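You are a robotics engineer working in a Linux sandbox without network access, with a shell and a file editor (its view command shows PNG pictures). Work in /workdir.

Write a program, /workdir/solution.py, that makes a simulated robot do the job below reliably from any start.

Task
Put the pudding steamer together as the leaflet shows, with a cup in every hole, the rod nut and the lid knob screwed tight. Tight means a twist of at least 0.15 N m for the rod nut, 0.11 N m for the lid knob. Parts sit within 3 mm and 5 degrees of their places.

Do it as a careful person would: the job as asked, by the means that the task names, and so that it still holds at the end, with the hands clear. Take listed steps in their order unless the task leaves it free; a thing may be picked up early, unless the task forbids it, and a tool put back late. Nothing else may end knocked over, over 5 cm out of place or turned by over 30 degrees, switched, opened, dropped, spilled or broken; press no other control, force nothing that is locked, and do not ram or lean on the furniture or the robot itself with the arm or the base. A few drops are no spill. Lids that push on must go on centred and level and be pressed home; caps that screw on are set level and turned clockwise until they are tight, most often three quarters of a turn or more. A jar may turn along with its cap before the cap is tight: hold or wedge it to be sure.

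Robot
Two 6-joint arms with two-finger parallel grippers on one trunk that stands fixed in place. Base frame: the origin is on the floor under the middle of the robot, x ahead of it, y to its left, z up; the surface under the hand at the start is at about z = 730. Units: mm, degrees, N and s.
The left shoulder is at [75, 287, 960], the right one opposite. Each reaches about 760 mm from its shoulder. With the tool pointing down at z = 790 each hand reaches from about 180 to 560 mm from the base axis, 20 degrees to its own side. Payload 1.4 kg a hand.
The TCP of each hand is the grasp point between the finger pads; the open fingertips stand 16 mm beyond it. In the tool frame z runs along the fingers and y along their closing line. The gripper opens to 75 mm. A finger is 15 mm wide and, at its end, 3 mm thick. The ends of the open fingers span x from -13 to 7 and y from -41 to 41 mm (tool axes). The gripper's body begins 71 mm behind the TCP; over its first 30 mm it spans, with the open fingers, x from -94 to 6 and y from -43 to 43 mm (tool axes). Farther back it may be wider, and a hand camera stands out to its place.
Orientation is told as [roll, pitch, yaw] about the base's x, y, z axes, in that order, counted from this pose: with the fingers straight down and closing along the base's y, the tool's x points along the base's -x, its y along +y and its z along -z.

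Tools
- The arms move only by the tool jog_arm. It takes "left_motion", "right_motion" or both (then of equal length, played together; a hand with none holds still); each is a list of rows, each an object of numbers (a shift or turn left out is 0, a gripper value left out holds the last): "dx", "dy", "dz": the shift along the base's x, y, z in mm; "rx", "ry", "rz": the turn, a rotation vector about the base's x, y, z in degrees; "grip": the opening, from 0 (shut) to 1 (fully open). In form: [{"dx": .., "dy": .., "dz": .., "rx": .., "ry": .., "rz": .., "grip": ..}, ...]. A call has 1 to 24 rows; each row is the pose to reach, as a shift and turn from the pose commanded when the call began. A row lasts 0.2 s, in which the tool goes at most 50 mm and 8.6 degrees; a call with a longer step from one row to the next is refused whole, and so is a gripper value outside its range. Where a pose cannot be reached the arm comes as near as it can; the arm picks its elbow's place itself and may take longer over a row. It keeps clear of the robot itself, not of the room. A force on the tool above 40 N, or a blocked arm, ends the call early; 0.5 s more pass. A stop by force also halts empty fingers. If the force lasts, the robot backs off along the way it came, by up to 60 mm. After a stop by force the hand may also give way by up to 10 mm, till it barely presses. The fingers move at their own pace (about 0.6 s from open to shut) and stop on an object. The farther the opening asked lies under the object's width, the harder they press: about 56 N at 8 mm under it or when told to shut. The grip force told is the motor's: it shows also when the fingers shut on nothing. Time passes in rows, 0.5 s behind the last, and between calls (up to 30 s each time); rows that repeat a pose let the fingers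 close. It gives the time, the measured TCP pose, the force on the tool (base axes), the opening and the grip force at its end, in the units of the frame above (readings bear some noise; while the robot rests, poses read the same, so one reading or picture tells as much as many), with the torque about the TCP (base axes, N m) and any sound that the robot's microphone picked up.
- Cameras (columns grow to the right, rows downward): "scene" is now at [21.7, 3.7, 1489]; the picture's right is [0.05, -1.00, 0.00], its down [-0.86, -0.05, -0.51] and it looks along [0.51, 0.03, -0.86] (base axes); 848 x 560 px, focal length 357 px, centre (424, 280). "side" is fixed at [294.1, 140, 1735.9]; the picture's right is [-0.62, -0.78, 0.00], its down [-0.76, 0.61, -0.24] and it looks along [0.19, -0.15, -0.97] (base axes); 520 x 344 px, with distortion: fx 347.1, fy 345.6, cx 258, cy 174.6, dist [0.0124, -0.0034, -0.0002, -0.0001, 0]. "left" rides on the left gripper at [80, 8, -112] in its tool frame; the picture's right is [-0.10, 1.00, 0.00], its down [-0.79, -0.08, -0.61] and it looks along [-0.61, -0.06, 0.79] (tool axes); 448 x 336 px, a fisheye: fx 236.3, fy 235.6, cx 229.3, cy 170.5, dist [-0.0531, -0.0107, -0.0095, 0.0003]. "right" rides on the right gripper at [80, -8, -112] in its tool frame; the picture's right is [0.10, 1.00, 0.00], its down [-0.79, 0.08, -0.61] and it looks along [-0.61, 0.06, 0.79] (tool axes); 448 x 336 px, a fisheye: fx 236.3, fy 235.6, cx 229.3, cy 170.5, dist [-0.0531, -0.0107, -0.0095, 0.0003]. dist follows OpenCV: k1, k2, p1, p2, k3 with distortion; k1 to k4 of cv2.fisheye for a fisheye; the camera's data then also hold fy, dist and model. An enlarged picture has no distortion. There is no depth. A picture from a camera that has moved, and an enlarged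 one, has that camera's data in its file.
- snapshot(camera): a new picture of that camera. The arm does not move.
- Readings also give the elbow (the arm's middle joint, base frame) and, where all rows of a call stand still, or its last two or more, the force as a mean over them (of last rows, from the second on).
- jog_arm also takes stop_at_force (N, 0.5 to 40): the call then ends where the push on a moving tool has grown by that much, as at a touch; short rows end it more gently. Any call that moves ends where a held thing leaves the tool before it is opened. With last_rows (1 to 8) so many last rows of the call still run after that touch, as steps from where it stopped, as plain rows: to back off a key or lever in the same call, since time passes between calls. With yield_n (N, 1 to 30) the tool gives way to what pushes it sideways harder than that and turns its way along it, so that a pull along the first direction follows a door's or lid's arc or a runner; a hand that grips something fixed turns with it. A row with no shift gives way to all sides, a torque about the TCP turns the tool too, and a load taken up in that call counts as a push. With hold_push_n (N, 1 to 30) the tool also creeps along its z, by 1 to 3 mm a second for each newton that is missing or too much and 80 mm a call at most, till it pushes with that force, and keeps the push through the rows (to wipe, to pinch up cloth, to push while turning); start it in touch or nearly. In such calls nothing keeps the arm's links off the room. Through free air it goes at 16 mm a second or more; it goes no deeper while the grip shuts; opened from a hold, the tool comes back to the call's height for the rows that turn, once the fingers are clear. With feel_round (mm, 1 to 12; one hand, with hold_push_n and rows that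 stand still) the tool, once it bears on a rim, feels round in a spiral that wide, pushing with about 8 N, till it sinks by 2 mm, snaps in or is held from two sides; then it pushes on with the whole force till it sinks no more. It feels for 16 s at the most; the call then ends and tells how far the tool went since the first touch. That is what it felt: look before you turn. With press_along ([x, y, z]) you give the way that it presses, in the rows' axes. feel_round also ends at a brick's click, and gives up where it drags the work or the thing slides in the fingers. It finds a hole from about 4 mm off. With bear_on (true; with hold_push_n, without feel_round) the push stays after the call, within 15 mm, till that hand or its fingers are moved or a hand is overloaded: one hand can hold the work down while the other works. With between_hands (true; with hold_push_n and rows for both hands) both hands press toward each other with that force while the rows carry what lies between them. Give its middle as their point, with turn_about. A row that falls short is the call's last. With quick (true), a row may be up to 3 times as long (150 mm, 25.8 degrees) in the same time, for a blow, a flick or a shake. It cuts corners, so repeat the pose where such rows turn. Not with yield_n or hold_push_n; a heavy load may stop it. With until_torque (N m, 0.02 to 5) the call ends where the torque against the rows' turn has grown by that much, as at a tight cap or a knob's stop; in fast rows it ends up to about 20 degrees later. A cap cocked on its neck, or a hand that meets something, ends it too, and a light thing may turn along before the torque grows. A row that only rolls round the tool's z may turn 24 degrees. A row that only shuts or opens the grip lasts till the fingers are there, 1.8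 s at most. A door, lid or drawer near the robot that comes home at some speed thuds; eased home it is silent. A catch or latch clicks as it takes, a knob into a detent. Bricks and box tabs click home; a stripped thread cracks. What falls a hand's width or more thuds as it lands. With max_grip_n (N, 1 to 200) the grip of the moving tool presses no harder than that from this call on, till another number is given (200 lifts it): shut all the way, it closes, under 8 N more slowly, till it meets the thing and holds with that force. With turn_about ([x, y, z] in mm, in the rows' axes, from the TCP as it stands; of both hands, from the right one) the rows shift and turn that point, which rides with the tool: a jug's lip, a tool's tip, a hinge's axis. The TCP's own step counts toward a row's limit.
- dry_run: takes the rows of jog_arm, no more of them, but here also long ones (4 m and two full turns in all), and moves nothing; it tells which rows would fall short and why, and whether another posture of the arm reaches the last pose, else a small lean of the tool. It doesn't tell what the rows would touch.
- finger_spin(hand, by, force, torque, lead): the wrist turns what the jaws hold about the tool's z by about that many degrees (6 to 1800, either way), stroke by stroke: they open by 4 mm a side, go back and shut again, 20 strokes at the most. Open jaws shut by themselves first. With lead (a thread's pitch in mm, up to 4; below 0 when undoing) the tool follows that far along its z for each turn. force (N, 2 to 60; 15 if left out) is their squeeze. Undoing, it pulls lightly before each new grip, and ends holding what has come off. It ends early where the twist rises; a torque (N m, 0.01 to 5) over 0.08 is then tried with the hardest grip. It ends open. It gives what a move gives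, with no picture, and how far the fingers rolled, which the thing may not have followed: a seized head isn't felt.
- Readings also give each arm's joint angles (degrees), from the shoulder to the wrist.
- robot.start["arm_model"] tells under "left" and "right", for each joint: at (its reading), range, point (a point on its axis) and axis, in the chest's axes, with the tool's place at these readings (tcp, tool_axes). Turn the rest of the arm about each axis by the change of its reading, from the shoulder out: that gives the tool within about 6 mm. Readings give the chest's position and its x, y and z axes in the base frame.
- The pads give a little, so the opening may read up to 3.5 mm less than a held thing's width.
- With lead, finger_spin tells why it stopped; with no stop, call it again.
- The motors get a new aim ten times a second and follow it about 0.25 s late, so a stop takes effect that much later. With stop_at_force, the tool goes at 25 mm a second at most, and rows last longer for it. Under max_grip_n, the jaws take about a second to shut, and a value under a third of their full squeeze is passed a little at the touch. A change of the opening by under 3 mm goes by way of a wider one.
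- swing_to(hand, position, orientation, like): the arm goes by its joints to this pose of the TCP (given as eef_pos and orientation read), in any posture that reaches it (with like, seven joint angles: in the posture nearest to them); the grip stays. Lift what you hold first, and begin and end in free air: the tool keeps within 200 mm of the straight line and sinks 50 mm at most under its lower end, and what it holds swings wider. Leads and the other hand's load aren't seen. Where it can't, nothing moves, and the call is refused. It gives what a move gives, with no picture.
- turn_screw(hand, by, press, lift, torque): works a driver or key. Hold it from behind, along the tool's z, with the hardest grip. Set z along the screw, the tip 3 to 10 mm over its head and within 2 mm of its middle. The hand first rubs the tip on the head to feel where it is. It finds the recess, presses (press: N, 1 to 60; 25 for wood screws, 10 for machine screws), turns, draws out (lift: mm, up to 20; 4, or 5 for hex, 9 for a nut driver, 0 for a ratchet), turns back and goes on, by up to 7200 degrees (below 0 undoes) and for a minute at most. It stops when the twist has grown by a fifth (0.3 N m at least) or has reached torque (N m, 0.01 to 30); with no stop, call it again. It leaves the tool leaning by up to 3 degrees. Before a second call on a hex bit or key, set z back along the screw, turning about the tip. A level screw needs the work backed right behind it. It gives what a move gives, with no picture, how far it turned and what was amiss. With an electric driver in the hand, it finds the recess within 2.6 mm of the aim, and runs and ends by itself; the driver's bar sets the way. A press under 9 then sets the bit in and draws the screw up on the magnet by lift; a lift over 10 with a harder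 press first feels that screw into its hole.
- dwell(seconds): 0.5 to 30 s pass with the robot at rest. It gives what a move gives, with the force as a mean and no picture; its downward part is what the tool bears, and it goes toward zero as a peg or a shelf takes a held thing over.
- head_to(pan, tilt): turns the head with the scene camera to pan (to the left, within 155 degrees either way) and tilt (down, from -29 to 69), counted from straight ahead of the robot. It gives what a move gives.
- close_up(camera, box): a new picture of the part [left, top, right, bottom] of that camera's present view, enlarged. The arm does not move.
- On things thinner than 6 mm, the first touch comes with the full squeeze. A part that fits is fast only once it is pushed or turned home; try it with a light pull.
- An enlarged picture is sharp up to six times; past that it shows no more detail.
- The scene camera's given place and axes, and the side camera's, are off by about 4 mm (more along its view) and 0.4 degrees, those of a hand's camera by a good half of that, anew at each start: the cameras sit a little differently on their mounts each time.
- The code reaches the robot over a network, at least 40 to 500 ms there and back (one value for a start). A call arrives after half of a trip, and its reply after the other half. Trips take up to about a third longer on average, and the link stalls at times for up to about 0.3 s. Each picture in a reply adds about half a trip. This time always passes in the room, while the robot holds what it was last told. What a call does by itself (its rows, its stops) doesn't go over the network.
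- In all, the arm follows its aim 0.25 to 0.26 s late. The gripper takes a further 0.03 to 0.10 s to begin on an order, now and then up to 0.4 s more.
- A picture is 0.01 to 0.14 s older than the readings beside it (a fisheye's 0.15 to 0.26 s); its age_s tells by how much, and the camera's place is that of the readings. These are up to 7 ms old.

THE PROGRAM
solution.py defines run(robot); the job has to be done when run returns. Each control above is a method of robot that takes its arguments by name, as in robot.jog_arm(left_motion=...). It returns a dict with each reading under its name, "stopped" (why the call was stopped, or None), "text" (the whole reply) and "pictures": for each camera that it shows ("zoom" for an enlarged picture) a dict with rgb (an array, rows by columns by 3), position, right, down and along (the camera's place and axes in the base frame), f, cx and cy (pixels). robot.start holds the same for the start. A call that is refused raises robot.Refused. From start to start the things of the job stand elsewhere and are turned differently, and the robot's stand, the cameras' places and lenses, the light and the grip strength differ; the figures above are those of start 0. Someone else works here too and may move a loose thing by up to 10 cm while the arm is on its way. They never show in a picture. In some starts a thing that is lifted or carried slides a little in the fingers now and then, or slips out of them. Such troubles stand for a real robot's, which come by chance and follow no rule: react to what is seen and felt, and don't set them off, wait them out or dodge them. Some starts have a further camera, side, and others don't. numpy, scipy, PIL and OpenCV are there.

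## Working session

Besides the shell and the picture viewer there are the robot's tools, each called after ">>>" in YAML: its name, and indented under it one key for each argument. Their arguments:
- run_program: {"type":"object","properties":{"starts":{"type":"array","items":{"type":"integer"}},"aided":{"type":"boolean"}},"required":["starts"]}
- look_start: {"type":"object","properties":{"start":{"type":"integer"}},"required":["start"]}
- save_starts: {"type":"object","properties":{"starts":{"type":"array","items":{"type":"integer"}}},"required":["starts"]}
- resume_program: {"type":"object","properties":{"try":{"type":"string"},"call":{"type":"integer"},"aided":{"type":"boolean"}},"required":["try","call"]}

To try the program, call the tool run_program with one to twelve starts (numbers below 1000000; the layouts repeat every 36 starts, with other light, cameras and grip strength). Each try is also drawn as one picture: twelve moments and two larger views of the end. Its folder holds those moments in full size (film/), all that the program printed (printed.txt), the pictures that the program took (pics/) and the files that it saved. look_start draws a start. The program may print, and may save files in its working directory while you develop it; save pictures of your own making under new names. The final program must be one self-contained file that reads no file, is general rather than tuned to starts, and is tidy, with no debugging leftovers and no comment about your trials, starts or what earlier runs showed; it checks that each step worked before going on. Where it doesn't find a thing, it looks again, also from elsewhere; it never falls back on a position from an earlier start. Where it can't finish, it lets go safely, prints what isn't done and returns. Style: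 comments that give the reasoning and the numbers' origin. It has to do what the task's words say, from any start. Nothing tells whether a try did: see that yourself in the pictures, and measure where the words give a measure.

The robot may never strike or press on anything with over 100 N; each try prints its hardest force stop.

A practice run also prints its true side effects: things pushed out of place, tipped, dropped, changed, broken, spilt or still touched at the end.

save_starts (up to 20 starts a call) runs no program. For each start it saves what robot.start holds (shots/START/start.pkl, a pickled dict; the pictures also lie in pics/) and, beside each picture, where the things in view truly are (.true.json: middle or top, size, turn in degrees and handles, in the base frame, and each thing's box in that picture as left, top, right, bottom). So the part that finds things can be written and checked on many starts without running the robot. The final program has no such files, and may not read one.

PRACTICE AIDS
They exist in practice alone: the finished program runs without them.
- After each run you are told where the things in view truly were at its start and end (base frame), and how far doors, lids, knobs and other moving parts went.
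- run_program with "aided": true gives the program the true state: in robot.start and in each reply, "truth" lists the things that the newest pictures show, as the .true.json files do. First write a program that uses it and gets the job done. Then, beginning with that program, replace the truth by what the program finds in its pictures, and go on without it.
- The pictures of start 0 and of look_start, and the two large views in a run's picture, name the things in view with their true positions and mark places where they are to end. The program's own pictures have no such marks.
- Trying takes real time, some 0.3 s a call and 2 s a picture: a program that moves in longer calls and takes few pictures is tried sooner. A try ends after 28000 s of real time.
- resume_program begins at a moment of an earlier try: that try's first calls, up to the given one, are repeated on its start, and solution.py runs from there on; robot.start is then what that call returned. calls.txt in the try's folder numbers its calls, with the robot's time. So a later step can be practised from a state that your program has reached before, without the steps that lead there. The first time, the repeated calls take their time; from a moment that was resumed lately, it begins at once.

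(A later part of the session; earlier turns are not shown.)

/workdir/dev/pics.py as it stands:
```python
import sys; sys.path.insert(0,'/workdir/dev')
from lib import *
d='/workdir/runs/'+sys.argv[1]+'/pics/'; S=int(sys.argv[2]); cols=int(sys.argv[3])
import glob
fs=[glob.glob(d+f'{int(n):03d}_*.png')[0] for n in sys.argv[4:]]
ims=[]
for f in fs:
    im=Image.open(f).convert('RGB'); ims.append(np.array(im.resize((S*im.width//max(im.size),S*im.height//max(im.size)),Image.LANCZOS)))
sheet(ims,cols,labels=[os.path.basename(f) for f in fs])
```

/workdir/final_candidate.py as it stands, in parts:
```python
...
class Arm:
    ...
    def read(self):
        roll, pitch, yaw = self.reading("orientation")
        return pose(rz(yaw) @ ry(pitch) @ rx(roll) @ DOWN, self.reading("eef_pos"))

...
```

View /tmp/m.png

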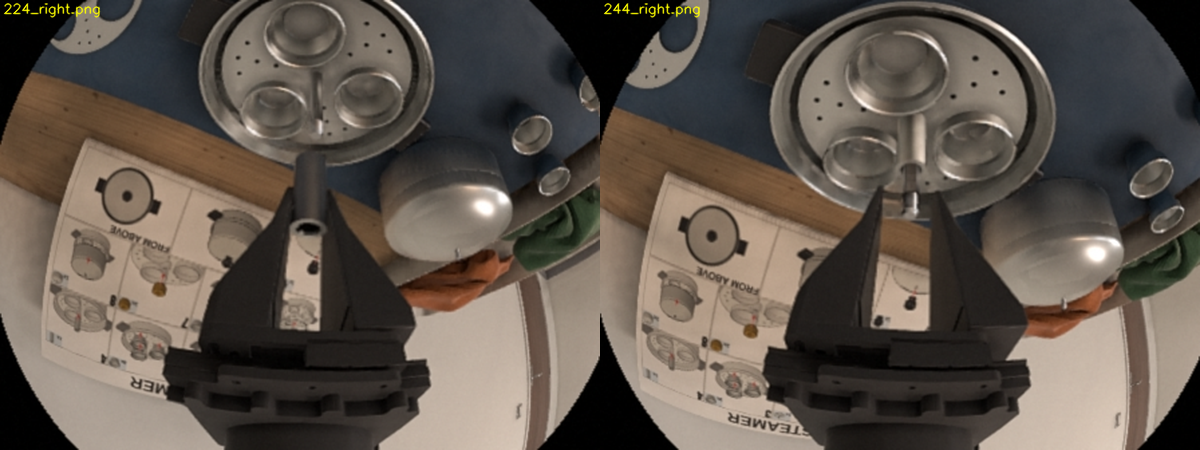

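>>> run_program:
  starts: [28,29,30,31]

```text
start 28: the program ran to its end; ended at 1677 s after 822 calls; force stops 0; side effects: none; picture: runs/051_start28/film.png
truly, at the start (base frame, mm): steamer pan middle [640.0, 30.0, 765.0], turned -90.0 degrees; footed tier middle [473.0, 40.0, 788.0], turned -90.0 degrees; spacer tube middle [360.0, -100.0, 750.0], turned -132.0 degrees; flat tier middle [698.0, -205.0, 750.0], turned -85.0 degrees; pudding cup middle [432.0, 313.0, 758.0], turned 90.0 degrees; pudding cup middle [402.0, 238.0, 758.0], turned 21.0 degrees; pudding cup middle [422.0, 156.0, 758.0], turned 130.0 degrees; pudding cup middle [521.0, 328.0, 758.0], turned -25.0 degrees; pudding cup middle [513.0, 232.0, 758.0], turned 90.0 degrees; pudding cup middle [509.0, 158.0, 758.0], turned -41.0 degrees; domed lid middle [645.0, 252.0, 791.0], turned 90.0 degrees; rod nut middle [414.0, -227.0, 751.0], turned -24.0 degrees; lid knob middle [493.0, -68.0, 756.0], turned 119.0 degrees; steamer board middle [565.0, 30.0, 741.0], turned -90.0 degrees
truly, at the end (base frame, mm): steamer pan middle [489.0, 10.0, 765.0], turned -91.0 degrees; footed tier middle [489.0, 10.0, 791.0], turned -91.0 degrees; spacer tube middle [489.0, 10.0, 790.0], turned -121.0 degrees; flat tier middle [489.0, 10.0, 818.0], turned -91.0 degrees; pudding cup middle [470.0, 46.0, 766.0], turned 45.0 degrees; pudding cup middle [531.0, 10.0, 766.0], turned 12.0 degrees; pudding cup middle [468.0, -26.0, 766.0], turned 57.0 degrees; pudding cup middle [469.0, 46.0, 809.0], turned -74.0 degrees; pudding cup middle [530.0, 10.0, 809.0], turned 69.0 degrees; pudding cup middle [470.0, -25.0, 809.0], turned -88.0 degrees; domed lid middle [489.0, 9.0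, 825.0], turned 43.0 degrees; rod nut middle [489.0, 10.0, 836.0], turned -4.0 degrees; lid knob middle [489.0, 9.0, 878.0], turned 152.0 degrees; green t-shirt middle [536.0, 490.0, 760.0], its own corners (two of the hem, then the upper outer ends) [[557.0, 535.0, 736.0], [523.0, 483.0, 761.0], [625.0, 579.0, 736.0], [453.0, 520.0, 735.0]], the middle of its top edge [633.0, 410.0, 737.0], 20% lying open; folded maroon t-shirt middle [585.0, -423.0, 761.0], turned -89.0 degrees; folded grey t-shirt middle [593.0, -418.0, 740.0], turned -91.0 degrees
Setback: the right arm cannot reach [489.  20. 894.].
The steamer is put together.

start 29: the program ran to its end; ended at 1259 s after 764 calls; force stops 0; side effects: none; picture: runs/051_start29/film.png
truly, at the start (base frame, mm): steamer pan middle [590.0, -120.0, 765.0], turned -90.0 degrees; footed tier middle [423.0, -110.0, 788.0], turned -90.0 degrees; spacer tube middle [352.0, -200.0, 762.0], turned 11.0 degrees; flat tier middle [622.0, -346.0, 750.0], turned 5.0 degrees; pudding cup middle [396.0, 178.0, 758.0], turned -98.0 degrees; pudding cup middle [326.0, 110.0, 746.0], turned 86.0 degrees; pudding cup middle [382.0, 1.0, 758.0], turned 90.0 degrees; pudding cup middle [463.0, 163.0, 758.0], turned 90.0 degrees; pudding cup middle [463.0, 82.0, 758.0], turned 90.0 degrees; pudding cup middle [463.0, 1.0, 758.0], turned 90.0 degrees; domed lid middle [595.0, 102.0, 791.0], turned 90.0 degrees; rod nut middle [394.0, -237.0, 751.0], turned 60.0 degrees; lid knob middle [436.0, -312.0, 756.0], turned 41.0 degrees; steamer board middle [515.0, -120.0, 741.0], turned -90.0 degrees; green t-shirt middle [486.0, 340.0, 760.0], its own corners (two of the hem, then the upper outer ends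) [[507.0, 385.0, 736.0], [472.0, 333.0, 761.0], [575.0, 429.0, 736.0], [403.0, 370.0, 735.0]], the middle of its top edge [583.0, 260.0, 737.0], 20% lying open
truly, at the end (base frame, mm): steamer pan middle [435.0, -149.0, 765.0], turned -98.0 degrees; footed tier middle [434.0, -150.0, 791.0], turned 24.0 degrees; spacer tube middle [434.0, -149.0, 790.0], turned 121.0 degrees; flat tier middle [434.0, -149.0, 818.0], turned 143.0 degrees; pudding cup middle [410.0, -181.0, 809.0], turned -5.0 degrees; pudding cup middle [410.0, -183.0, 766.0], turned -164.0 degrees; pudding cup middle [474.0, -153.0, 766.0], turned -157.0 degrees; pudding cup middle [417.0, -111.0, 809.0], turned 176.0 degrees; pudding cup middle [473.0, -154.0, 809.0], turned -178.0 degrees; pudding cup middle [416.0, -112.0, 766.0], turned -165.0 degrees; domed lid middle [433.0, -149.0, 825.0], turned 42.0 degrees; rod nut middle [434.0, -150.0, 836.0], turned -39.0 degrees; lid knob middle [433.0, -149.0, 878.0], turned 90.0 degrees; green t-shirt middle [486.0, 340.0, 760.0], its own corners (two of the hem, then the upper outer ends) [[507.0, 385.0, 736.0], [472.0, 333.0, 761.0], [575.0, 429.0, 736.0], [403.0, 370.0, 735.0]], the middle of its top edge [583.0, 260.0, 737.0], 20% lying open; folded maroon t-shirt middle [535.0, -573.0, 761.0], turned -89.0 degrees; folded grey t-shirt middle [544.0, -568.0, 740.0], turned -91.0 degrees
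The steamer is put together.

start 30: the program ran to its end; ended at 1615 s after 886 calls; force stops 0; side effects: none; picture: runs/051_start30/film.png
truly, at the start (base frame, mm): steamer pan middle [640.0, 30.0, 765.0], turned -90.0 degrees; footed tier middle [449.0, 1.0, 788.0], turned -5.0 degrees; spacer tube middle [425.0, -328.0, 750.0], turned 49.0 degrees; flat tier middle [689.0, -195.0, 750.0], turned -3.0 degrees; pudding cup middle [437.0, 135.0, 758.0], turned -99.0 degrees; pudding cup middle [414.0, 230.0, 758.0], turned -69.0 degrees; pudding cup middle [397.0, -157.0, 758.0], turned -58.0 degrees; pudding cup middle [503.0, 319.0, 758.0], turned 59.0 degrees; pudding cup middle [513.0, 232.0, 758.0], turned 90.0 degrees; pudding cup middle [513.0, 151.0, 758.0], turned 90.0 degrees; domed lid middle [645.0, 252.0, 791.0], turned 90.0 degrees; rod nut middle [565.0, -230.0, 751.0], turned -112.0 degrees; lid knob middle [415.0, -277.0, 756.0], turned -16.0 degrees; steamer board middle [565.0, 30.0, 741.0], turned -90.0 degrees; folded maroon t-shirt middle [585.0, -423.0, 761.0], turned -89.0 degrees
truly, at the end (base frame, mm): steamer pan middle [507.0, -32.0, 765.0], turned -93.0 degrees; footed tier middle [508.0, -32.0, 791.0], turned -91.0 degrees; spacer tube middle [508.0, -31.0, 790.0], turned -11.0 degrees; flat tier middle [508.0, -31.0, 818.0], turned -90.0 degrees; pudding cup middle [486.0, -68.0, 766.0], turned 153.0 degrees; pudding cup middle [549.0, -33.0, 766.0], turned 139.0 degrees; pudding cup middle [487.0, 4.0, 766.0], turned -149.0 degrees; pudding cup middle [548.0, -31.0, 809.0], turned -76.0 degrees; pudding cup middle [487.0, 4.0, 809.0], turned -19.0 degrees; pudding cup middle [487.0, -67.0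, 809.0], turned -28.0 degrees; domed lid middle [507.0, -33.0, 825.0], turned 44.0 degrees; rod nut middle [508.0, -32.0, 836.0], turned -166.0 degrees; lid knob middle [507.0, -33.0, 878.0], turned 43.0 degrees; green t-shirt middle [536.0, 490.0, 760.0], its own corners (two of the hem, then the upper outer ends) [[557.0, 535.0, 736.0], [523.0, 483.0, 761.0], [625.0, 579.0, 736.0], [453.0, 520.0, 735.0]], the middle of its top edge [633.0, 410.0, 737.0], 20% lying open; folded maroon t-shirt middle [585.0, -423.0, 761.0], turned -89.0 degrees; folded grey t-shirt middle [593.0, -418.0, 740.0], turned -91.0 degrees
The steamer is put together.

start 31: the program ran to its end; ended at 1645 s after 996 calls; force stops 0; side effects: none; picture: runs/051_start31/film.png
truly, at the start (base frame, mm): steamer pan middle [540.0, -70.0, 765.0], turned -90.0 degrees; footed tier middle [337.0, -138.0, 788.0], turned -17.0 degrees; spacer tube middle [431.0, -267.0, 762.0], turned -37.0 degrees; flat tier middle [581.0, -294.0, 750.0], turned 75.0 degrees; pudding cup middle [273.0, 226.0, 751.0], turned -91.0 degrees; pudding cup middle [270.0, 153.0, 751.0], turned -139.0 degrees; pudding cup middle [305.0, 75.0, 758.0], turned -113.0 degrees; pudding cup middle [413.0, 213.0, 758.0], turned 90.0 degrees; pudding cup middle [413.0, 132.0, 758.0], turned 90.0 degrees; pudding cup middle [413.0, 51.0, 758.0], turned 90.0 degrees; domed lid middle [545.0, 152.0, 791.0], turned 90.0 degrees; rod nut middle [446.0, -339.0, 751.0], turned -137.0 degrees; lid knob middle [306.0, -425.0, 744.0], turned -8.0 degrees; steamer board middle [465.0, -70.0, 741.0], turned -90.0 degrees; folded maroon t-shirt middle [485.0, -523.0, 761.0], turned -89.0 degrees; folded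 grey t-shirt middle [493.0, -518.0, 740.0], turned -91.0 degrees
truly, at the end (base frame, mm): steamer pan middle [499.0, -62.0, 765.0], turned -99.0 degrees; footed tier middle [499.0, -62.0, 791.0], turned -96.0 degrees; spacer tube middle [499.0, -62.0, 790.0], turned -87.0 degrees; flat tier middle [499.0, -62.0, 818.0], turned 23.0 degrees; pudding cup middle [475.0, -95.0, 809.0], turned 125.0 degrees; pudding cup middle [482.0, -25.0, 809.0], turned 67.0 degrees; pudding cup middle [540.0, -66.0, 766.0], turned 148.0 degrees; pudding cup middle [474.0, -95.0, 766.0], turned -6.0 degrees; pudding cup middle [539.0, -67.0, 809.0], turned -2.0 degrees; pudding cup middle [483.0, -23.0, 766.0], turned 0.0 degrees; domed lid middle [499.0, -62.0, 825.0], turned -91.0 degrees; rod nut middle [499.0, -62.0, 836.0], turned -171.0 degrees; lid knob middle [499.0, -62.0, 878.0], turned -4.0 degrees; green t-shirt middle [436.0, 390.0, 760.0], its own corners (two of the hem, then the upper outer ends) [[457.0, 435.0, 736.0], [423.0, 383.0, 761.0], [525.0, 479.0, 736.0], [353.0, 420.0, 735.0]], the middle of its top edge [533.0, 310.0, 737.0], 20% lying open; folded maroon t-shirt middle [485.0, -523.0, 761.0], turned -89.0 degrees; folded grey t-shirt middle [493.0, -518.0, 740.0], turned -91.0 degrees
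Setback: the left arm stopped: stopped in row 12 (left hand): the held thing left the tool; the commanded pose is now the measured one.
Setback: the fingers closed to 0 mm on the lid.
Setback: the fingers closed to 0 mm on the lid.
Setback: the fingers closed to 0 mm on the lid.
Setback: the lid is not where it was expected: 31% of its edges are seen.
The steamer is put together.
```

```bash
cd /workdir; cat runs/051_start31/printed.txt | tail -12; python3 - <<'E'
import re
L=open('/workdir/runs/051_start31/calls.txt').read().split('\n')
print(len(L))
for l in L:
    if 'head_to' in l or 'stop' in l: print(l)
E
ls runs/051_start31/pics | grep png | awk -F_ '$1>690' | tr '\n' ' '
```

```text
Setback: the left arm stopped: stopped in row 12 (left hand): the held thing left the tool; the commanded pose is now the measured one.
Setback: the fingers closed to 0 mm on the lid.
Setback: the fingers closed to 0 mm on the lid.
Setback: the fingers closed to 0 mm on the lid.
Setback: the lid is not where it was expected: 31% of its edges are seen.
The steamer is put together.
997
3 8.7 s head_to
1004_right.png 1005_zoom.png 1026_right.png 1027_zoom.png 1036_right.png 1037_zoom.png 1047_right.png 1048_zoom.png 1051_scene.png 1052_zoom.png 1053_zoom.png 1054_zoom.png 1055_zoom.png 691_right.png 692_zoom.png 695_right.png 697_zoom.png 700_left.png 701_zoom.png 707_left.png 708_zoom.png 714_left.png 715_zoom.png 721_left.png 722_zoom.png 725_left.png 726_zoom.png 729_scene.png 730_zoom.png 731_zoom.png 732_zoom.png 733_zoom.png 735_right.png 736_zoom.png 740_right.png 741_zoom.png 746_scene.png 747_zoom.png 748_zoom.png 749_zoom.png 750_zoom.png 752_right.png 753_zoom.png 756_right.png 757_zoom.png 762_scene.png 763_zoom.png 764_zoom.png 765_zoom.png 766_zoom.png 768_right.png 769_zoom.png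 775_right.png 776_zoom.png 781_right.png 782_zoom.png 787_scene.png 788_zoom.png 789_zoom.png 790_zoom.png 791_zoom.png 793_left.png 794_zoom.png 796_scene.png 797_zoom.png 798_zoom.png 799_zoom.png 800_zoom.png 802_right.png 803_zoom.png 806_left.png 807_zoom.png 811_left.png 812_zoom.png 815_left.png 816_zoom.png 821_left.png 822_zoom.png 824_left.png 825_zoom.png 829_left.png 830_zoom.png 841_left.png 842_zoom.png 845_right.png 846_zoom.png 849_right.png 850_zoom.png 853_right.png 854_zoom.png 858_right.png 859_zoom.png 863_right.png 864_zoom.png 878_right.png 879_zoom.png 883_right.png 884_zoom.png 887_right.png 888_zoom.png 891_right.png 892_zoom.png 901_right.png 902_zoom.png 911_right.png 912_zoom.png 921_right.png 922_zoom.png 932_right.png 933_zoom.png 942_right.png 943_zoom.png 952_right.png 953_zoom.png 962_right.png 963_zoom.png 973_right.png 974_zoom.png 983_right.png 984_zoom.png 
```

View /workdir/runs/051_start31/film.png

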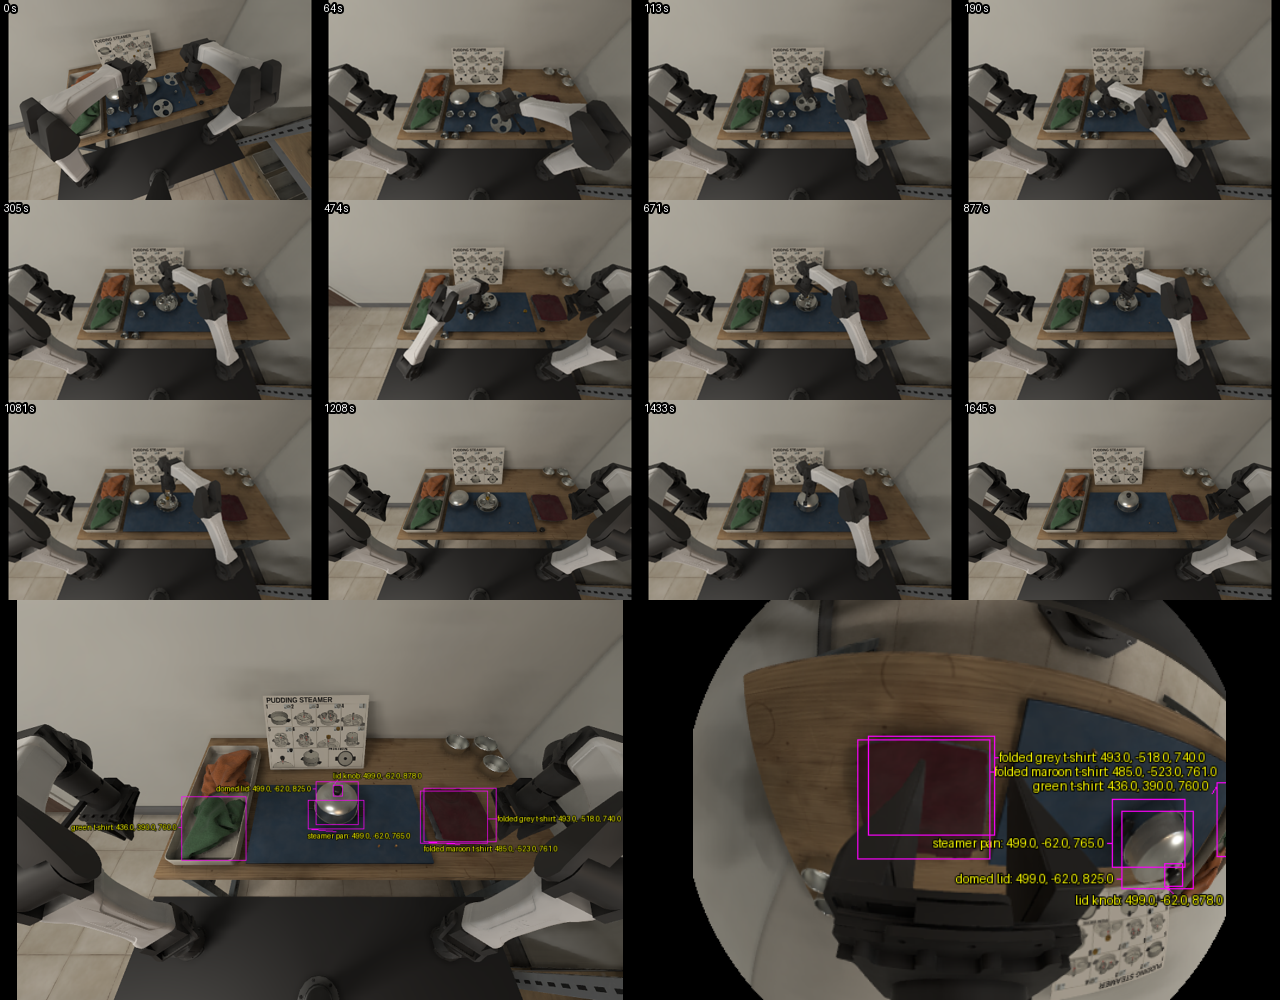

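```bash
cd /workdir/dev; rm -f /tmp/m.png; python3 pics.py 051_start31 330 4 722 726 729 736 741 753 757 769 776 782 794 803 807 812 816 825
```

```text
(no output)
```

View /tmp/m.png

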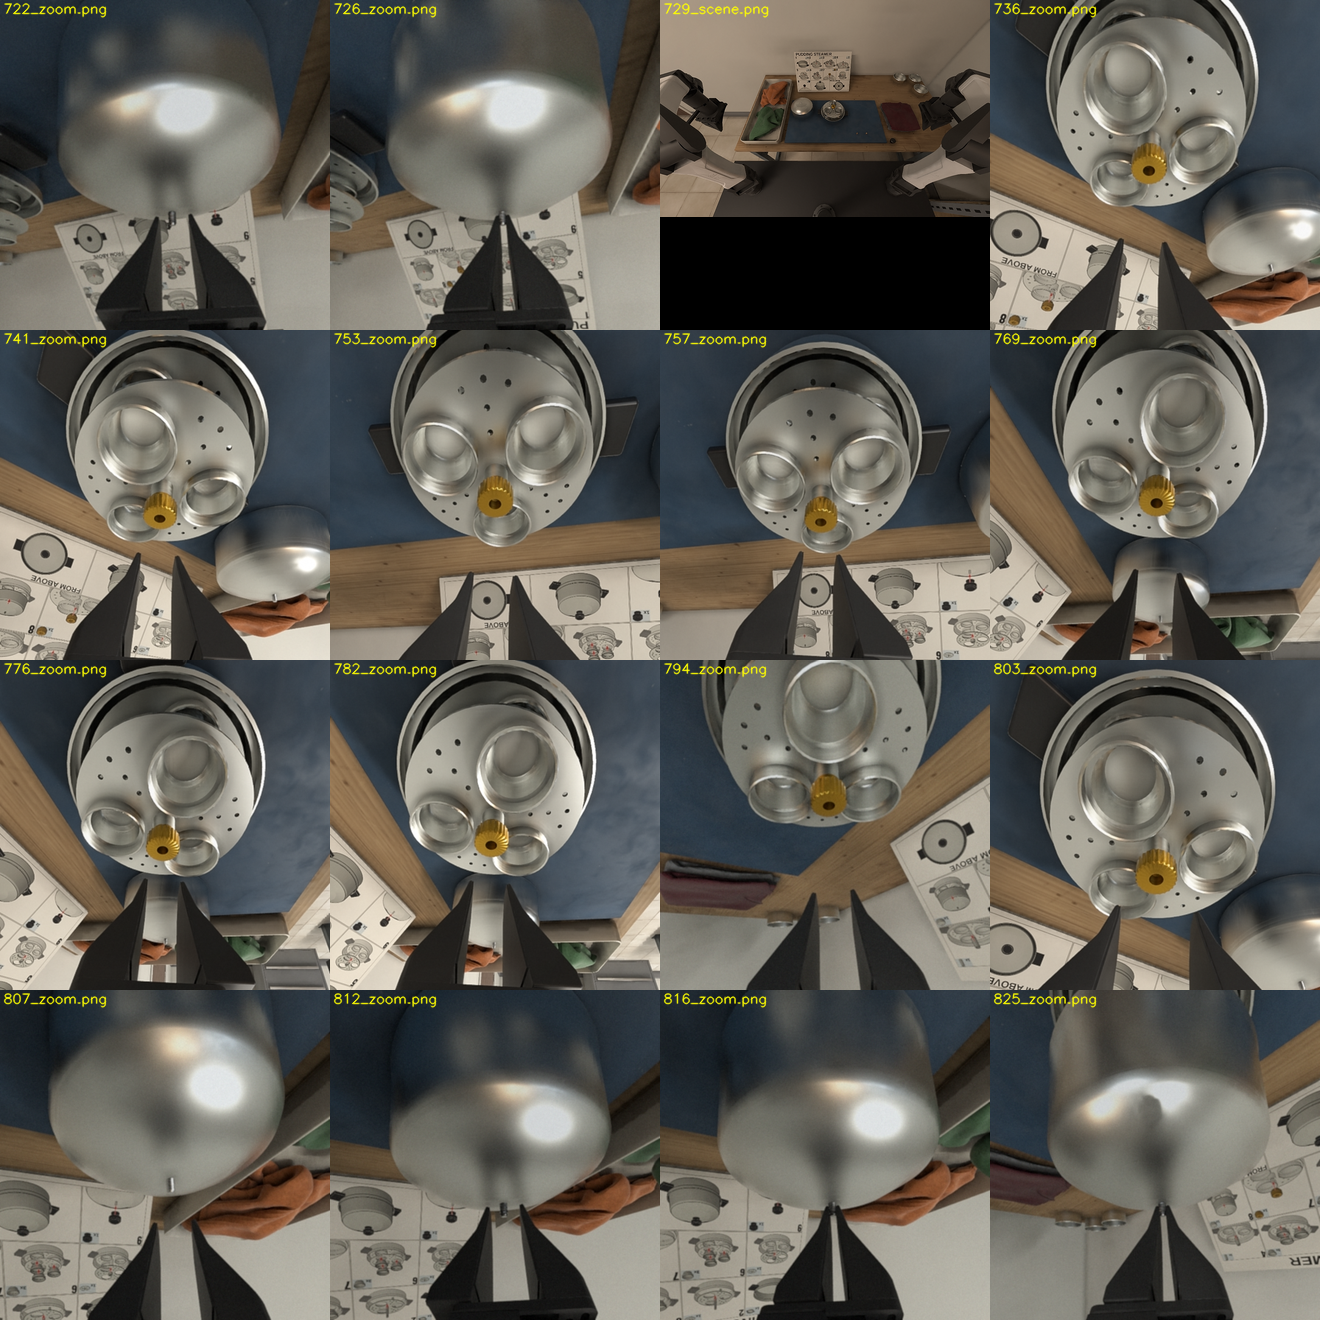

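```bash
cd /workdir; wc -l src/*; cat src/s6_scene.py
```

```text
    11 src/head.txt
   116 src/s1_geometry.py
   244 src/s2_parts.py
   226 src/s3_vision.py
   255 src/s4_arm.py
   254 src/s5_survey.py
   260 src/s6_scene.py
   289 src/s7_planner.py
   548 src/s8_hands.py
   103 src/s9_job.py
  2306 total
# ======================================================================================
# What is known of the table: where each part lies, and which seats have been filled.
# ======================================================================================

# The leaflet's steps in order: a part, the part that carries it, and where its underside rests on that one.
# A cup hangs in its hole by its shoulder, which is 19.8 mm above its bottom.
LEAFLET = ([("footed tier", "pan", (0, 0, 2.4))] + [("cup", "footed tier", (*hole, 25.7 - 19.8)) for hole in HOLES]
           + [("tube", "footed tier", (0, 0, 25.7)), ("flat tier", "footed tier", (0, 0, 65.7))]
           + [("cup", "flat tier", (*hole, 2.2 - 19.8)) for hole in HOLES]
           + [("nut", "footed tier", (0, 0, 81.7)), ("lid", "pan", (0, 0, 34)), ("knob", "lid", (0, 0, 87.6))])

# Where a part is pinched (the height on its axis, its width there) and with how many N. The fingertips stay
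# 1 to 2 mm above the plate under the flat tier's hub, the dome under the lid's stud, and the plate round a
# cup in its hole. Gates are the narrow places on its way down: their height over the seat, and the play there.
Handling = namedtuple("Handling", "height width squeeze gates")
HANDLING = {"footed tier": Handling(80, 8, 200, [(45, 4), (8, 1.5)]), "cup": Handling(31, 50, 15, [(20, 2)]),
            "tube": Handling(27, 16, 20, [(67.7, 0.8)]), "flat tier": Handling(12, 16, 200, [(27.7, 0.8)]),
            "nut": Handling(12, 24.5, 25, [(11.7, 0.6)]), "lid": Handling(96.5, 6, 200, [(68, 3), (11.3, 1)]),
            "knob": Handling(18, 32, 25, [(10.4, 0.6)])}

# A threaded part's pitch, the push that keeps it on the thread, and the twist asked for. Whatever carries it turns
# along in the pan once it is tight, so the hand pins that down: each N of firm push holds about 0.01 N m.
Thread = namedtuple("Thread", "pitch push firm_push twist")
THREADS = {"nut": Thread(1.25, 4, 23, 0.15), "knob": Thread(1.0, 3, 17, 0.11)}


def yaw_of(part):
    return heading(part.pose[:3, 0])


class Seat:
    """The place of one part in the steamer."""

    def __init__(self, scene, name, base, point):
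        self.scene, self.name, self.base, self.point = scene, name, base, point
        self.part, self.done = None, False  # a threaded part is in its seat before that step is done

    def place(self):
        return carry(self.scene.one(self.base).pose, self.point)

    def target(self):
        """Where to aim. The flat tier turns at a touch, so a cup aimed a little beside its hole brings it back into line."""
        angle = np.clip(self.scene.out_of_line(), -3, 3) if self.base == "flat tier" else 0
        return carry(self.scene.one(self.base).pose @ pose(rz(angle)), self.point)

    def yaws(self):
        """The turns that the part may have, if any matter: the leaflet shows the tiers' holes over each other."""
        return yaw_of(self.scene.one(self.base)) + np.array([0, 120, 240]) if self.name == "flat tier" else None

    def fill(self, part):
        """Note a part as fitted if it sits level here; a threaded one need only be on its thread."""
        handling, threaded = HANDLING[self.name], self.name in THREADS
        off = part.place(handling.height) - self.place() - handling.height * UP
        if length(off[:2]) > 4.5 or off[2] > (handling.gates[0][0] - 1 if threaded else 3) or lean_of(part.pose) > 4:
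            return False
        # The pan leaves the footed tier and the lid some play; everything else is centred by what carries it.
        part.pose = pose(rz(yaw_of(part)), self.place() + off * [self.base == "pan", self.base == "pan", threaded])
        part.doubt, self.part, self.done = KNOWN, part, not threaded
        return True

    def vacate(self):
        self.part, self.done = None, False


class Scene:
    def __init__(self, link):
        self.link, self.camera, self.board = link, None, None
        self.parts = []  # all that are at rest; a part in the fingers is not among them
        self.clutter = None  # where other things stand beside the board
        self.seats = [Seat(self, *step) for step in LEAFLET]
        self.ruled_out = []  # names and places of parts that the head seemed to see, and a hand did not
        self.last_held = None  # the name of the part that was picked up last

    def one(self, name):
        for part in self.parts:
            if part.name == name:
                return part
        raise Trouble(f"the {name} has not been found")

    def load_of(self, base):
        """A part with all that has been fitted to it."""
        return [base] + [rider for seat in self.seats if seat.part and seat.base == base.name for rider in self.load_of(seat.part)]

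    def move_load(self, base, frame):
        """Give a part this pose; what is fitted to it goes along."""
        change = frame @ np.linalg.inv(base.pose)
        for part in self.load_of(base):
            part.pose = change @ part.pose

    def stack(self):
        return [rider for part in self.parts if part.name == "pan" for rider in self.load_of(part)]

    def loose(self):
        stack = self.stack()
        return [part for part in self.parts if part not in stack]

    def play(self, scale=1.0):
        """How the pan and the parts in it may have slid and turned at a touch. What is hidden is taken to have stayed:
        of the tiers, only the upper one shows its turn, and the nut ties the lower one to it."""
        fitted = {part.name for part in self.stack()}
        doubts = {"pan": (1, 0), "lid": (1, 0)} if "lid" in fitted else {"pan": (1, 0), "footed tier": (1.5, 2.2)}
        if "flat tier" in fitted and "nut" not in fitted:
            doubts.update({"footed tier": (1.5, 0), "flat tier": (0, 2.2)})
        handles = [Freedom([pan], [0, 0, 0, 0, 0, scale]) for pan in self.stack()[:1]]  # they show the pan's turn only roughly
        return [Freedom(self.load_of(self.one(name)), scale * np.array([shift, shift, 0, 0, 0, angle]))
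                for name, (shift, angle) in doubts.items() if name in fitted] + handles

    def out_of_line(self):
        """The turn that brings the flat tier's holes over those below, and 1.5 degrees more: the nut will drag it back by so much."""
        return wrap(yaw_of(self.one("footed tier")) + 1.5 - yaw_of(self.one("flat tier")), 120)

    def in_pan(self, part):
        pan = self.one("pan")
        return bool(level_distance(part.middle(), pan.place()) < pan.shape.radius)

    # ---- room ----

    def ground(self, points, margin=1.0):
        """The height of what lies under these points: the board, the table, or nothing in front of it."""
        local = carry(inverse(self.board.pose), points)
        on_board = (abs(local[..., :2]) < BOARD_HALF + margin).all(-1)
        return np.where(on_board, TABLE + BOARD_THICKNESS, np.where(local[..., 0] < -BOARD_HALF[0] - 85, 0, TABLE))

    @staticmethod
    def room_at_robot(points):
        """How near points come to the robot itself, as dry_run and the pictures tell it: a shelf, the trunk and two posts."""
        x, y, z = points.T
        return min(np.maximum(x - 170, z - 860).min(), x.min() - 115, np.hypot(x - 60, abs(y) - 300).min() - 70)

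    def distance(self, points, spare=()):
        """How near points come to anything. The surfaces' heights are known best, and count 2 mm farther."""
        least = min((points[:, 2] - self.ground(points)).min() + 2, self.room_at_robot(points))
        return min([least] + [part.distance(points) for part in [self.board] + self.parts if part not in spare])

    def room_beside(self, points):
        """How near points come to the things beside the board. Their height is not seen; a tray's or a pile of cloth's is taken."""
        return np.maximum(self.clutter.query(points[:, :2], distance_upper_bound=20)[0] - 3, points[:, 2] - TABLE - 52).min()

    def highest(self, start, end, reach):
        """The top of the highest thing within reach of the way from start to end."""
        way = np.linspace(start[:2], end[:2], 20)
        return max([TABLE + 60] + [part.skin()[:, 2].max() for part in self.parts
                                   if np.linalg.norm(way - part.middle()[:2], axis=1).min() < reach + part.shape.radius])

    # ---- looking with the head ----

    def head_picture(self):
        """An enlarged picture of the board and its surroundings. The first one also tells how the camera really leans."""
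        wide = Picture(self.link.snapshot("scene"))
        camera = self.camera or Body(wide.pose)
        board = find_board(wide, camera)
        region = [level_grid(shifted(board.pose, height * UP), -260, 200, 380, 20.0).reshape(-1, 3) for height in (-12, 80)]
        picture = mosaic(self.link, wide, camera, np.concatenate(region))
        freedoms = [Freedom([board], [3, 3, 0, 0, 0, 0.5])] + ([] if self.camera else [Freedom([camera], [0, 0, 5, 0.4, 0.4, 0])])
        fit = Fit([picture], camera, [board], freedoms).search().refine()
        board.pose, camera.pose = fit.pose_of(board), fit.pose_of(camera)
        self.board, self.camera = board, camera
        return picture

    def find_turn(self, pictures, camera, doubt):
        """Find how far the upper tier has turned: at a knock, or along with the tight nut, which ties the lower one to it.
        A tier that meets under 40 % of its edges at any turn is hidden by something, and is taken to have stayed."""
        fitted = [part.name for part in self.stack()]
        tier = self.one("flat tier" if "flat tier" in fitted and "nut" not in fitted else "footed tier")
        pivot, trials = tier.place(), []
        for angle in range(-60, 60, 5):
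            parts = [Body(turned(part.pose, rz(angle), pivot), part.name) for part in self.load_of(tier)]
            fit = Fit(pictures, camera, parts, [Freedom(parts, [doubt, doubt, 0, 0, 0, 2])], [self.one("pan")]).search().refine((3, 2))
            trials.append((sum(fit.support(part) * fit.count(part) for part in parts), sum(map(fit.count, parts)), angle + 2 * fit.state[-1]))
        met, count, angle = max(trials)
        if met > 0.4 * count:
            self.move_load(tier, turned(tier.pose, rz(angle), pivot))

    def follow_pan(self, picture):
        """Find where the pan has got to, with all that is in it."""
        pan = self.one("pan")
        fit = Fit([picture], self.camera, self.stack(), self.play(2.5)).search().refine()
        if fit.support(pan) > 0.5:
            self.move_load(pan, shifted(pan.pose, fit.pose_of(pan)[:3, 3] - pan.place()))
        else:
            for found in Survey(self, picture, self.camera, []).search(["pan"]):
                self.move_load(pan, pose(rz(yaw_of(pan) + wrap(yaw_of(found) - yaw_of(pan), 180)), found.place()))

    def follow_stack(self, picture):
        """Bring what is in the pan up to date. Returns the seats that are in sight, but no longer show their part."""
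        stack, covers = self.stack(), list(filter(self.in_pan, self.loose()))
        if len(stack) > 1 and not covers and not any(part.name == "lid" for part in stack):
            self.find_turn([picture], self.camera, 2.5)
        fit = Fit([picture], self.camera, stack, self.play(2.5), covers, [Freedom([part], part.doubt) for part in stack]).search().refine()
        for part in stack:
            part.pose = fit.pose_of(part, minor=False)
        return [seat for seat in self.seats if seat.part and len(self.load_of(seat.part)) == 1 and fit.count(seat.part) > 60
                and fit.support(seat.part) < 0.3 and fit.support(self.one(seat.base)) > 0.4]

    def search_stack(self, picture, name, everywhere):
        """Look for a part that has come to rest on the steamer: level or askew in an empty seat, or else anywhere on top.
        A part in a seat meets over 70 % of its edges, and an empty seat under 60 %."""
        stack, pan = self.stack(), self.one("pan")

        def tried(frame, doubt):
            part = Body(frame, name)
            fit = Fit([picture], self.camera, [part], [Freedom([part], doubt, part.middle())], stack).search().refine()
            part.pose, part.doubt = fit.pose_of(part), np.array([1.5, 1.5, 1.5, 2, 2, 2])
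            return fit.support(part) * min(1, fit.count(part) / 60), part

        found = [(0, None, None)]
        for seat in self.seats:
            if seat.name == name and not seat.part and any(part.name == seat.base for part in stack):
                for yaw, rise in itertools.product(range(0, PERIODS.get(name, 1), 15), np.arange(0, HANDLING[name].gates[0][0] + 5, 7)):
                    frame = pose(rz(yaw), seat.place() + rise * UP)
                    merit, part = tried(frame, [1, 1, 3, 0, 0, 5 * (name in PERIODS)])
                    found += [(merit + 0.08, part, seat), (*tried(frame, [4, 4, 3, 8, 8, 5 * (name in PERIODS)]), seat)]
        if everywhere and name in LEANS:
            guesses = []
            for point, lean in itertools.product(level_grid(pan.pose, -60, 61, 60.5, 20.0).reshape(-1, 3), (0, *LEANS[name][:3])):
                for way in range(0, 360 if lean % 180 else 1, 30):
                    part = Body(resting(SHAPES[name], rz(way) @ ry(lean), point), name)
                    while min(other.distance(part.skin()) for other in stack) < -1:
                        part.pose = shifted(part.pose, 4 * UP)
                    fit = Fit([picture], self.camera, [part], [Freedom([part], [5, 5, 0, 0, 0, 0])], stack)
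                    fit.draw()
                    guesses.append((fit.score(RANDOM.uniform(-2, 2, (80, 2)), 3, 0.3).max() * min(1, fit.count(part) / 60), part.pose))
            for _, frame in sorted(guesses, key=lambda entry: -entry[0])[:25]:
                merit, part = tried(frame, [6, 6, 3, 12, 12, 12])
                found.append((merit - 0.05, part, None))
        merit, part, seat = max(found, key=lambda entry: entry[0])
        if merit > (0.6 if everywhere else 0.72) and not any(level_distance(part.middle(), place) < 10 for _, place in self.ruled_out):
            self.parts.append(part)
            if seat:
                seat.fill(part)

    def missing(self, held=()):
        names = [part.name for part in self.parts + list(held)]
        return [name for name, count in STOCK.items() for _ in range(count - names.count(name))]

    def survey(self, held):
        """Find all parts anew but those that are held; the arms must be out of the head's view."""
        def seek_last_held(names, everywhere):
            if self.stack() and self.last_held in names and self.last_held in self.missing(held):
                self.search_stack(picture, self.last_held, everywhere)

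        picture = self.head_picture()
        if self.stack():
            self.follow_pan(picture)
        survey = Survey(self, picture, self.camera, self.stack())
        for part in self.loose():
            survey.confirm(part)
        self.parts = list(survey.known)
        seek_last_held(LARGE, everywhere=False)  # first, as a large part would hide the others
        doubted = self.follow_stack(picture) if self.stack() else []
        seek_last_held(LEANS, everywhere=False)
        survey = Survey(self, picture, self.camera, self.parts)
        for part in survey.search(self.missing(held) + [seat.name for seat in doubted]):
            if part.name not in self.missing(held):  # one too many: it has been knocked out of its seat
                seat = next(seat for seat in doubted if seat.part and seat.name == part.name)
                self.parts.remove(seat.part)
                seat.vacate()
            self.parts.append(part)
        self.clutter = KDTree(survey.clutter()[:, :2])
        seek_last_held(STOCK, everywhere=True)
```

```bash
cd /workdir; cat src/s9_job.py; cat dev/resurvey.py; cat dev/mk.sh
```

```text
# ======================================================================================
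# The job: the leaflet's steps, one after the other, with a fresh look after any trouble.
# ======================================================================================

MOST_TRIES = 12  # moves in a row that get the job no further; a seat takes three at most if all goes well
MOST_PULLS = 8


class Job:
    def __init__(self, robot):
        self.link = Link(robot)
        self.scene = Scene(self.link)
        self.hands = Hands(self.link, self.scene)
        self.pulls, self.sure = 0, False

    def left_to_do(self):
        return [seat for seat in self.scene.seats if not seat.done]

    def clear_hands(self):
        for arm in self.hands.arms:
            self.hands.loosen(arm)
            self.hands.park(arm)

    def take_stock(self):
        """Find everything anew, and empty the hands."""
        scene, hands = self.scene, self.hands
        self.clear_hands()
        if scene.camera is None:
            self.link.call("head_to", pan=0, tilt=55)
        scene.survey([arm.held for arm in hands.arms if arm.held])
        for arm in hands.arms:
            hands.put_aside(arm)
            if not arm.calibrated:
                hands.calibrate(arm)
        hands.look_round()
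        self.sure = True

    def draw_near(self):
        hands, planner = self.hands, self.hands.planner
        while self.pulls < MOST_PULLS and length(pull := planner.pull()):
            self.pulls += 1
            for part in planner.in_way(pull):
                move = planner.clearing(part, pull)
                hands.pick(part, move)
                hands.set_down(move)
            if not planner.in_way(pull):
                hands.pull_pan(pull)

    def step(self, seat):
        """Do the next thing that a seat needs."""
        hands = self.hands
        if seat.part:
            hands.screw(seat)
            return
        clear = not any(map(self.scene.in_pan, self.scene.loose()))
        if clear and seat.name not in ("footed tier", "knob"):  # the tiers stand in the open pan, and can be pinched
            self.draw_near()
            if seat.name == "lid":  # turning the nut has pushed the tiers about in the pan, and the lid will hide them
                hands.inspect_stack()
            hands.centre_tiers(OFF_CENTRE if seat.name == "lid" else 2 * OFF_CENTRE)
            if seat.name == "nut":  # it will lock the tiers to each other
                hands.line_up_tiers()
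        move, part = hands.planner.choose(seat)
        hands.pick(part, move)
        if seat.name == "lid" and not clear:  # it has come to rest askew, and may have pushed the tiers
            hands.put_aside(move.arm)
        elif move.goal is None:
            hands.put(move.arm, seat)
        else:
            hands.set_down(move)

    def give_up(self):
        """Put down what is still held, and draw the hands back."""
        for arm in self.hands.arms:
            for deed in (self.hands.loosen, self.hands.put_aside, self.hands.let_go_if_low, self.hands.park):
                try:
                    deed(arm)
                except Trouble as trouble:
                    print(f"While clearing the {arm.name} hand: {trouble}.")
        print("Not done: " + (", ".join(seat.name for seat in self.left_to_do()) or "the last check") + ".")

    def run(self):
        planner, tries, least_left = self.hands.planner, 0, len(LEAFLET)
        while tries < MOST_TRIES:
            try:
                if not self.sure or not self.left_to_do():
                    self.take_stock()
                if not self.left_to_do():
                    print("The steamer is put together.")
                    return
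                self.step(self.left_to_do()[0])
            except Trouble as trouble:
                print(f"Setback: {trouble}.")
                self.sure = False
                planner.failures += [planner.attempt] if planner.attempt else []
            tries, planner.attempt = tries + 1, None
            if len(self.left_to_do()) < least_left:
                tries, least_left, planner.failures = 0, len(self.left_to_do()), []
        self.give_up()


def run(robot):
    Job(robot).run()
import sys,glob,re,os; sys.path.insert(0,'/workdir/dev'); os.makedirs('/tmp/rs',exist_ok=True); os.chdir('/tmp/rs')
from aid import *
import aid
aid.note=lambda *a:None
for d in sorted(sum([glob.glob(f'/workdir/runs/{p}*') for p in sys.argv[1:]],[])):
    if not os.path.exists(d+'/log.txt'): continue
    L=open(d+'/log.txt').read().split('\n'); n=0
    for i,l in enumerate(L):
        if '===== take_stock' not in l or int(l.split()[0])==0: continue
        c=int(l.split()[0]); m=next((m for x in L[i:] for m in [re.search(r'\* (\d+_\d+_head_picture)',x)] if m),None)
        n+=1
        if "TROUBLE" not in L[i-1] or not m or n>4 or any('=====' in x and int(x.split()[0])==c for x in L[i+1:]): continue
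        try: job=restore(os.path.basename(d),c,link=Link.__new__(Link))
        except Exception as e: print(d,c,'skip',repr(e)[:50]); continue
        a=load(f'{d}/{m[1]}.pkl'); S=job.scene; STATE['truth']=a['truth']
        if not a['truth']: continue
        def hp(self): self.board.pose=a['parts'][0][2]; return Picture(a['pics'][0])
        Scene.head_picture=hp; t=time.time()
        why=L[i-1].split('TROUBLE')[-1][:60] if 'TROUBLE' in L[i-1] else 'end'
        held=[arm.held for arm in job.hands.arms if arm.held and 'left the' not in L[i-1]]
        before=''.join('x' if s.part else '.' for s in S.seats); S.survey(held)
        errs=[(length(p.middle()-true_of(p)['centre']-(S.one('pan').middle()-true_of(S.one('pan'))['centre'])),p.name) for p in S.parts if true_of(p) and true_of(S.one('pan'))]
        T={NAMES.get(t['name']):t for t in a['truth']}
        y=['%.0f'%wrap(yaw_of(S.one(k))-T[k]['yaw']-90,120) for k in ('footed tier','flat tier') if k in T and any(p.name==k for p in S.stack())]
        print(d[-12:],c,why,'|',before,''.join('x' if s.part else '.' for s in S.seats),'missing',S.missing(held),'worst %.0f %s'%max(errs or [(0,'')]),'yaw',y,[p.name for p in S.loose() if S.in_pan(p)],'%.0fs'%(time.time()-t),flush=True)
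#!/bin/bash
# mk.sh [folder call [sure]] : development solution.py
cd /workdir
if [ -z "$1" ]; then A=""; else A=",('$1',$2),${3:-True}"; fi
printf "import sys; sys.path.insert(0,'/workdir/dev')\nfrom aid import *\ndef run(robot): dev_run(robot$A)\n" > solution.py
```

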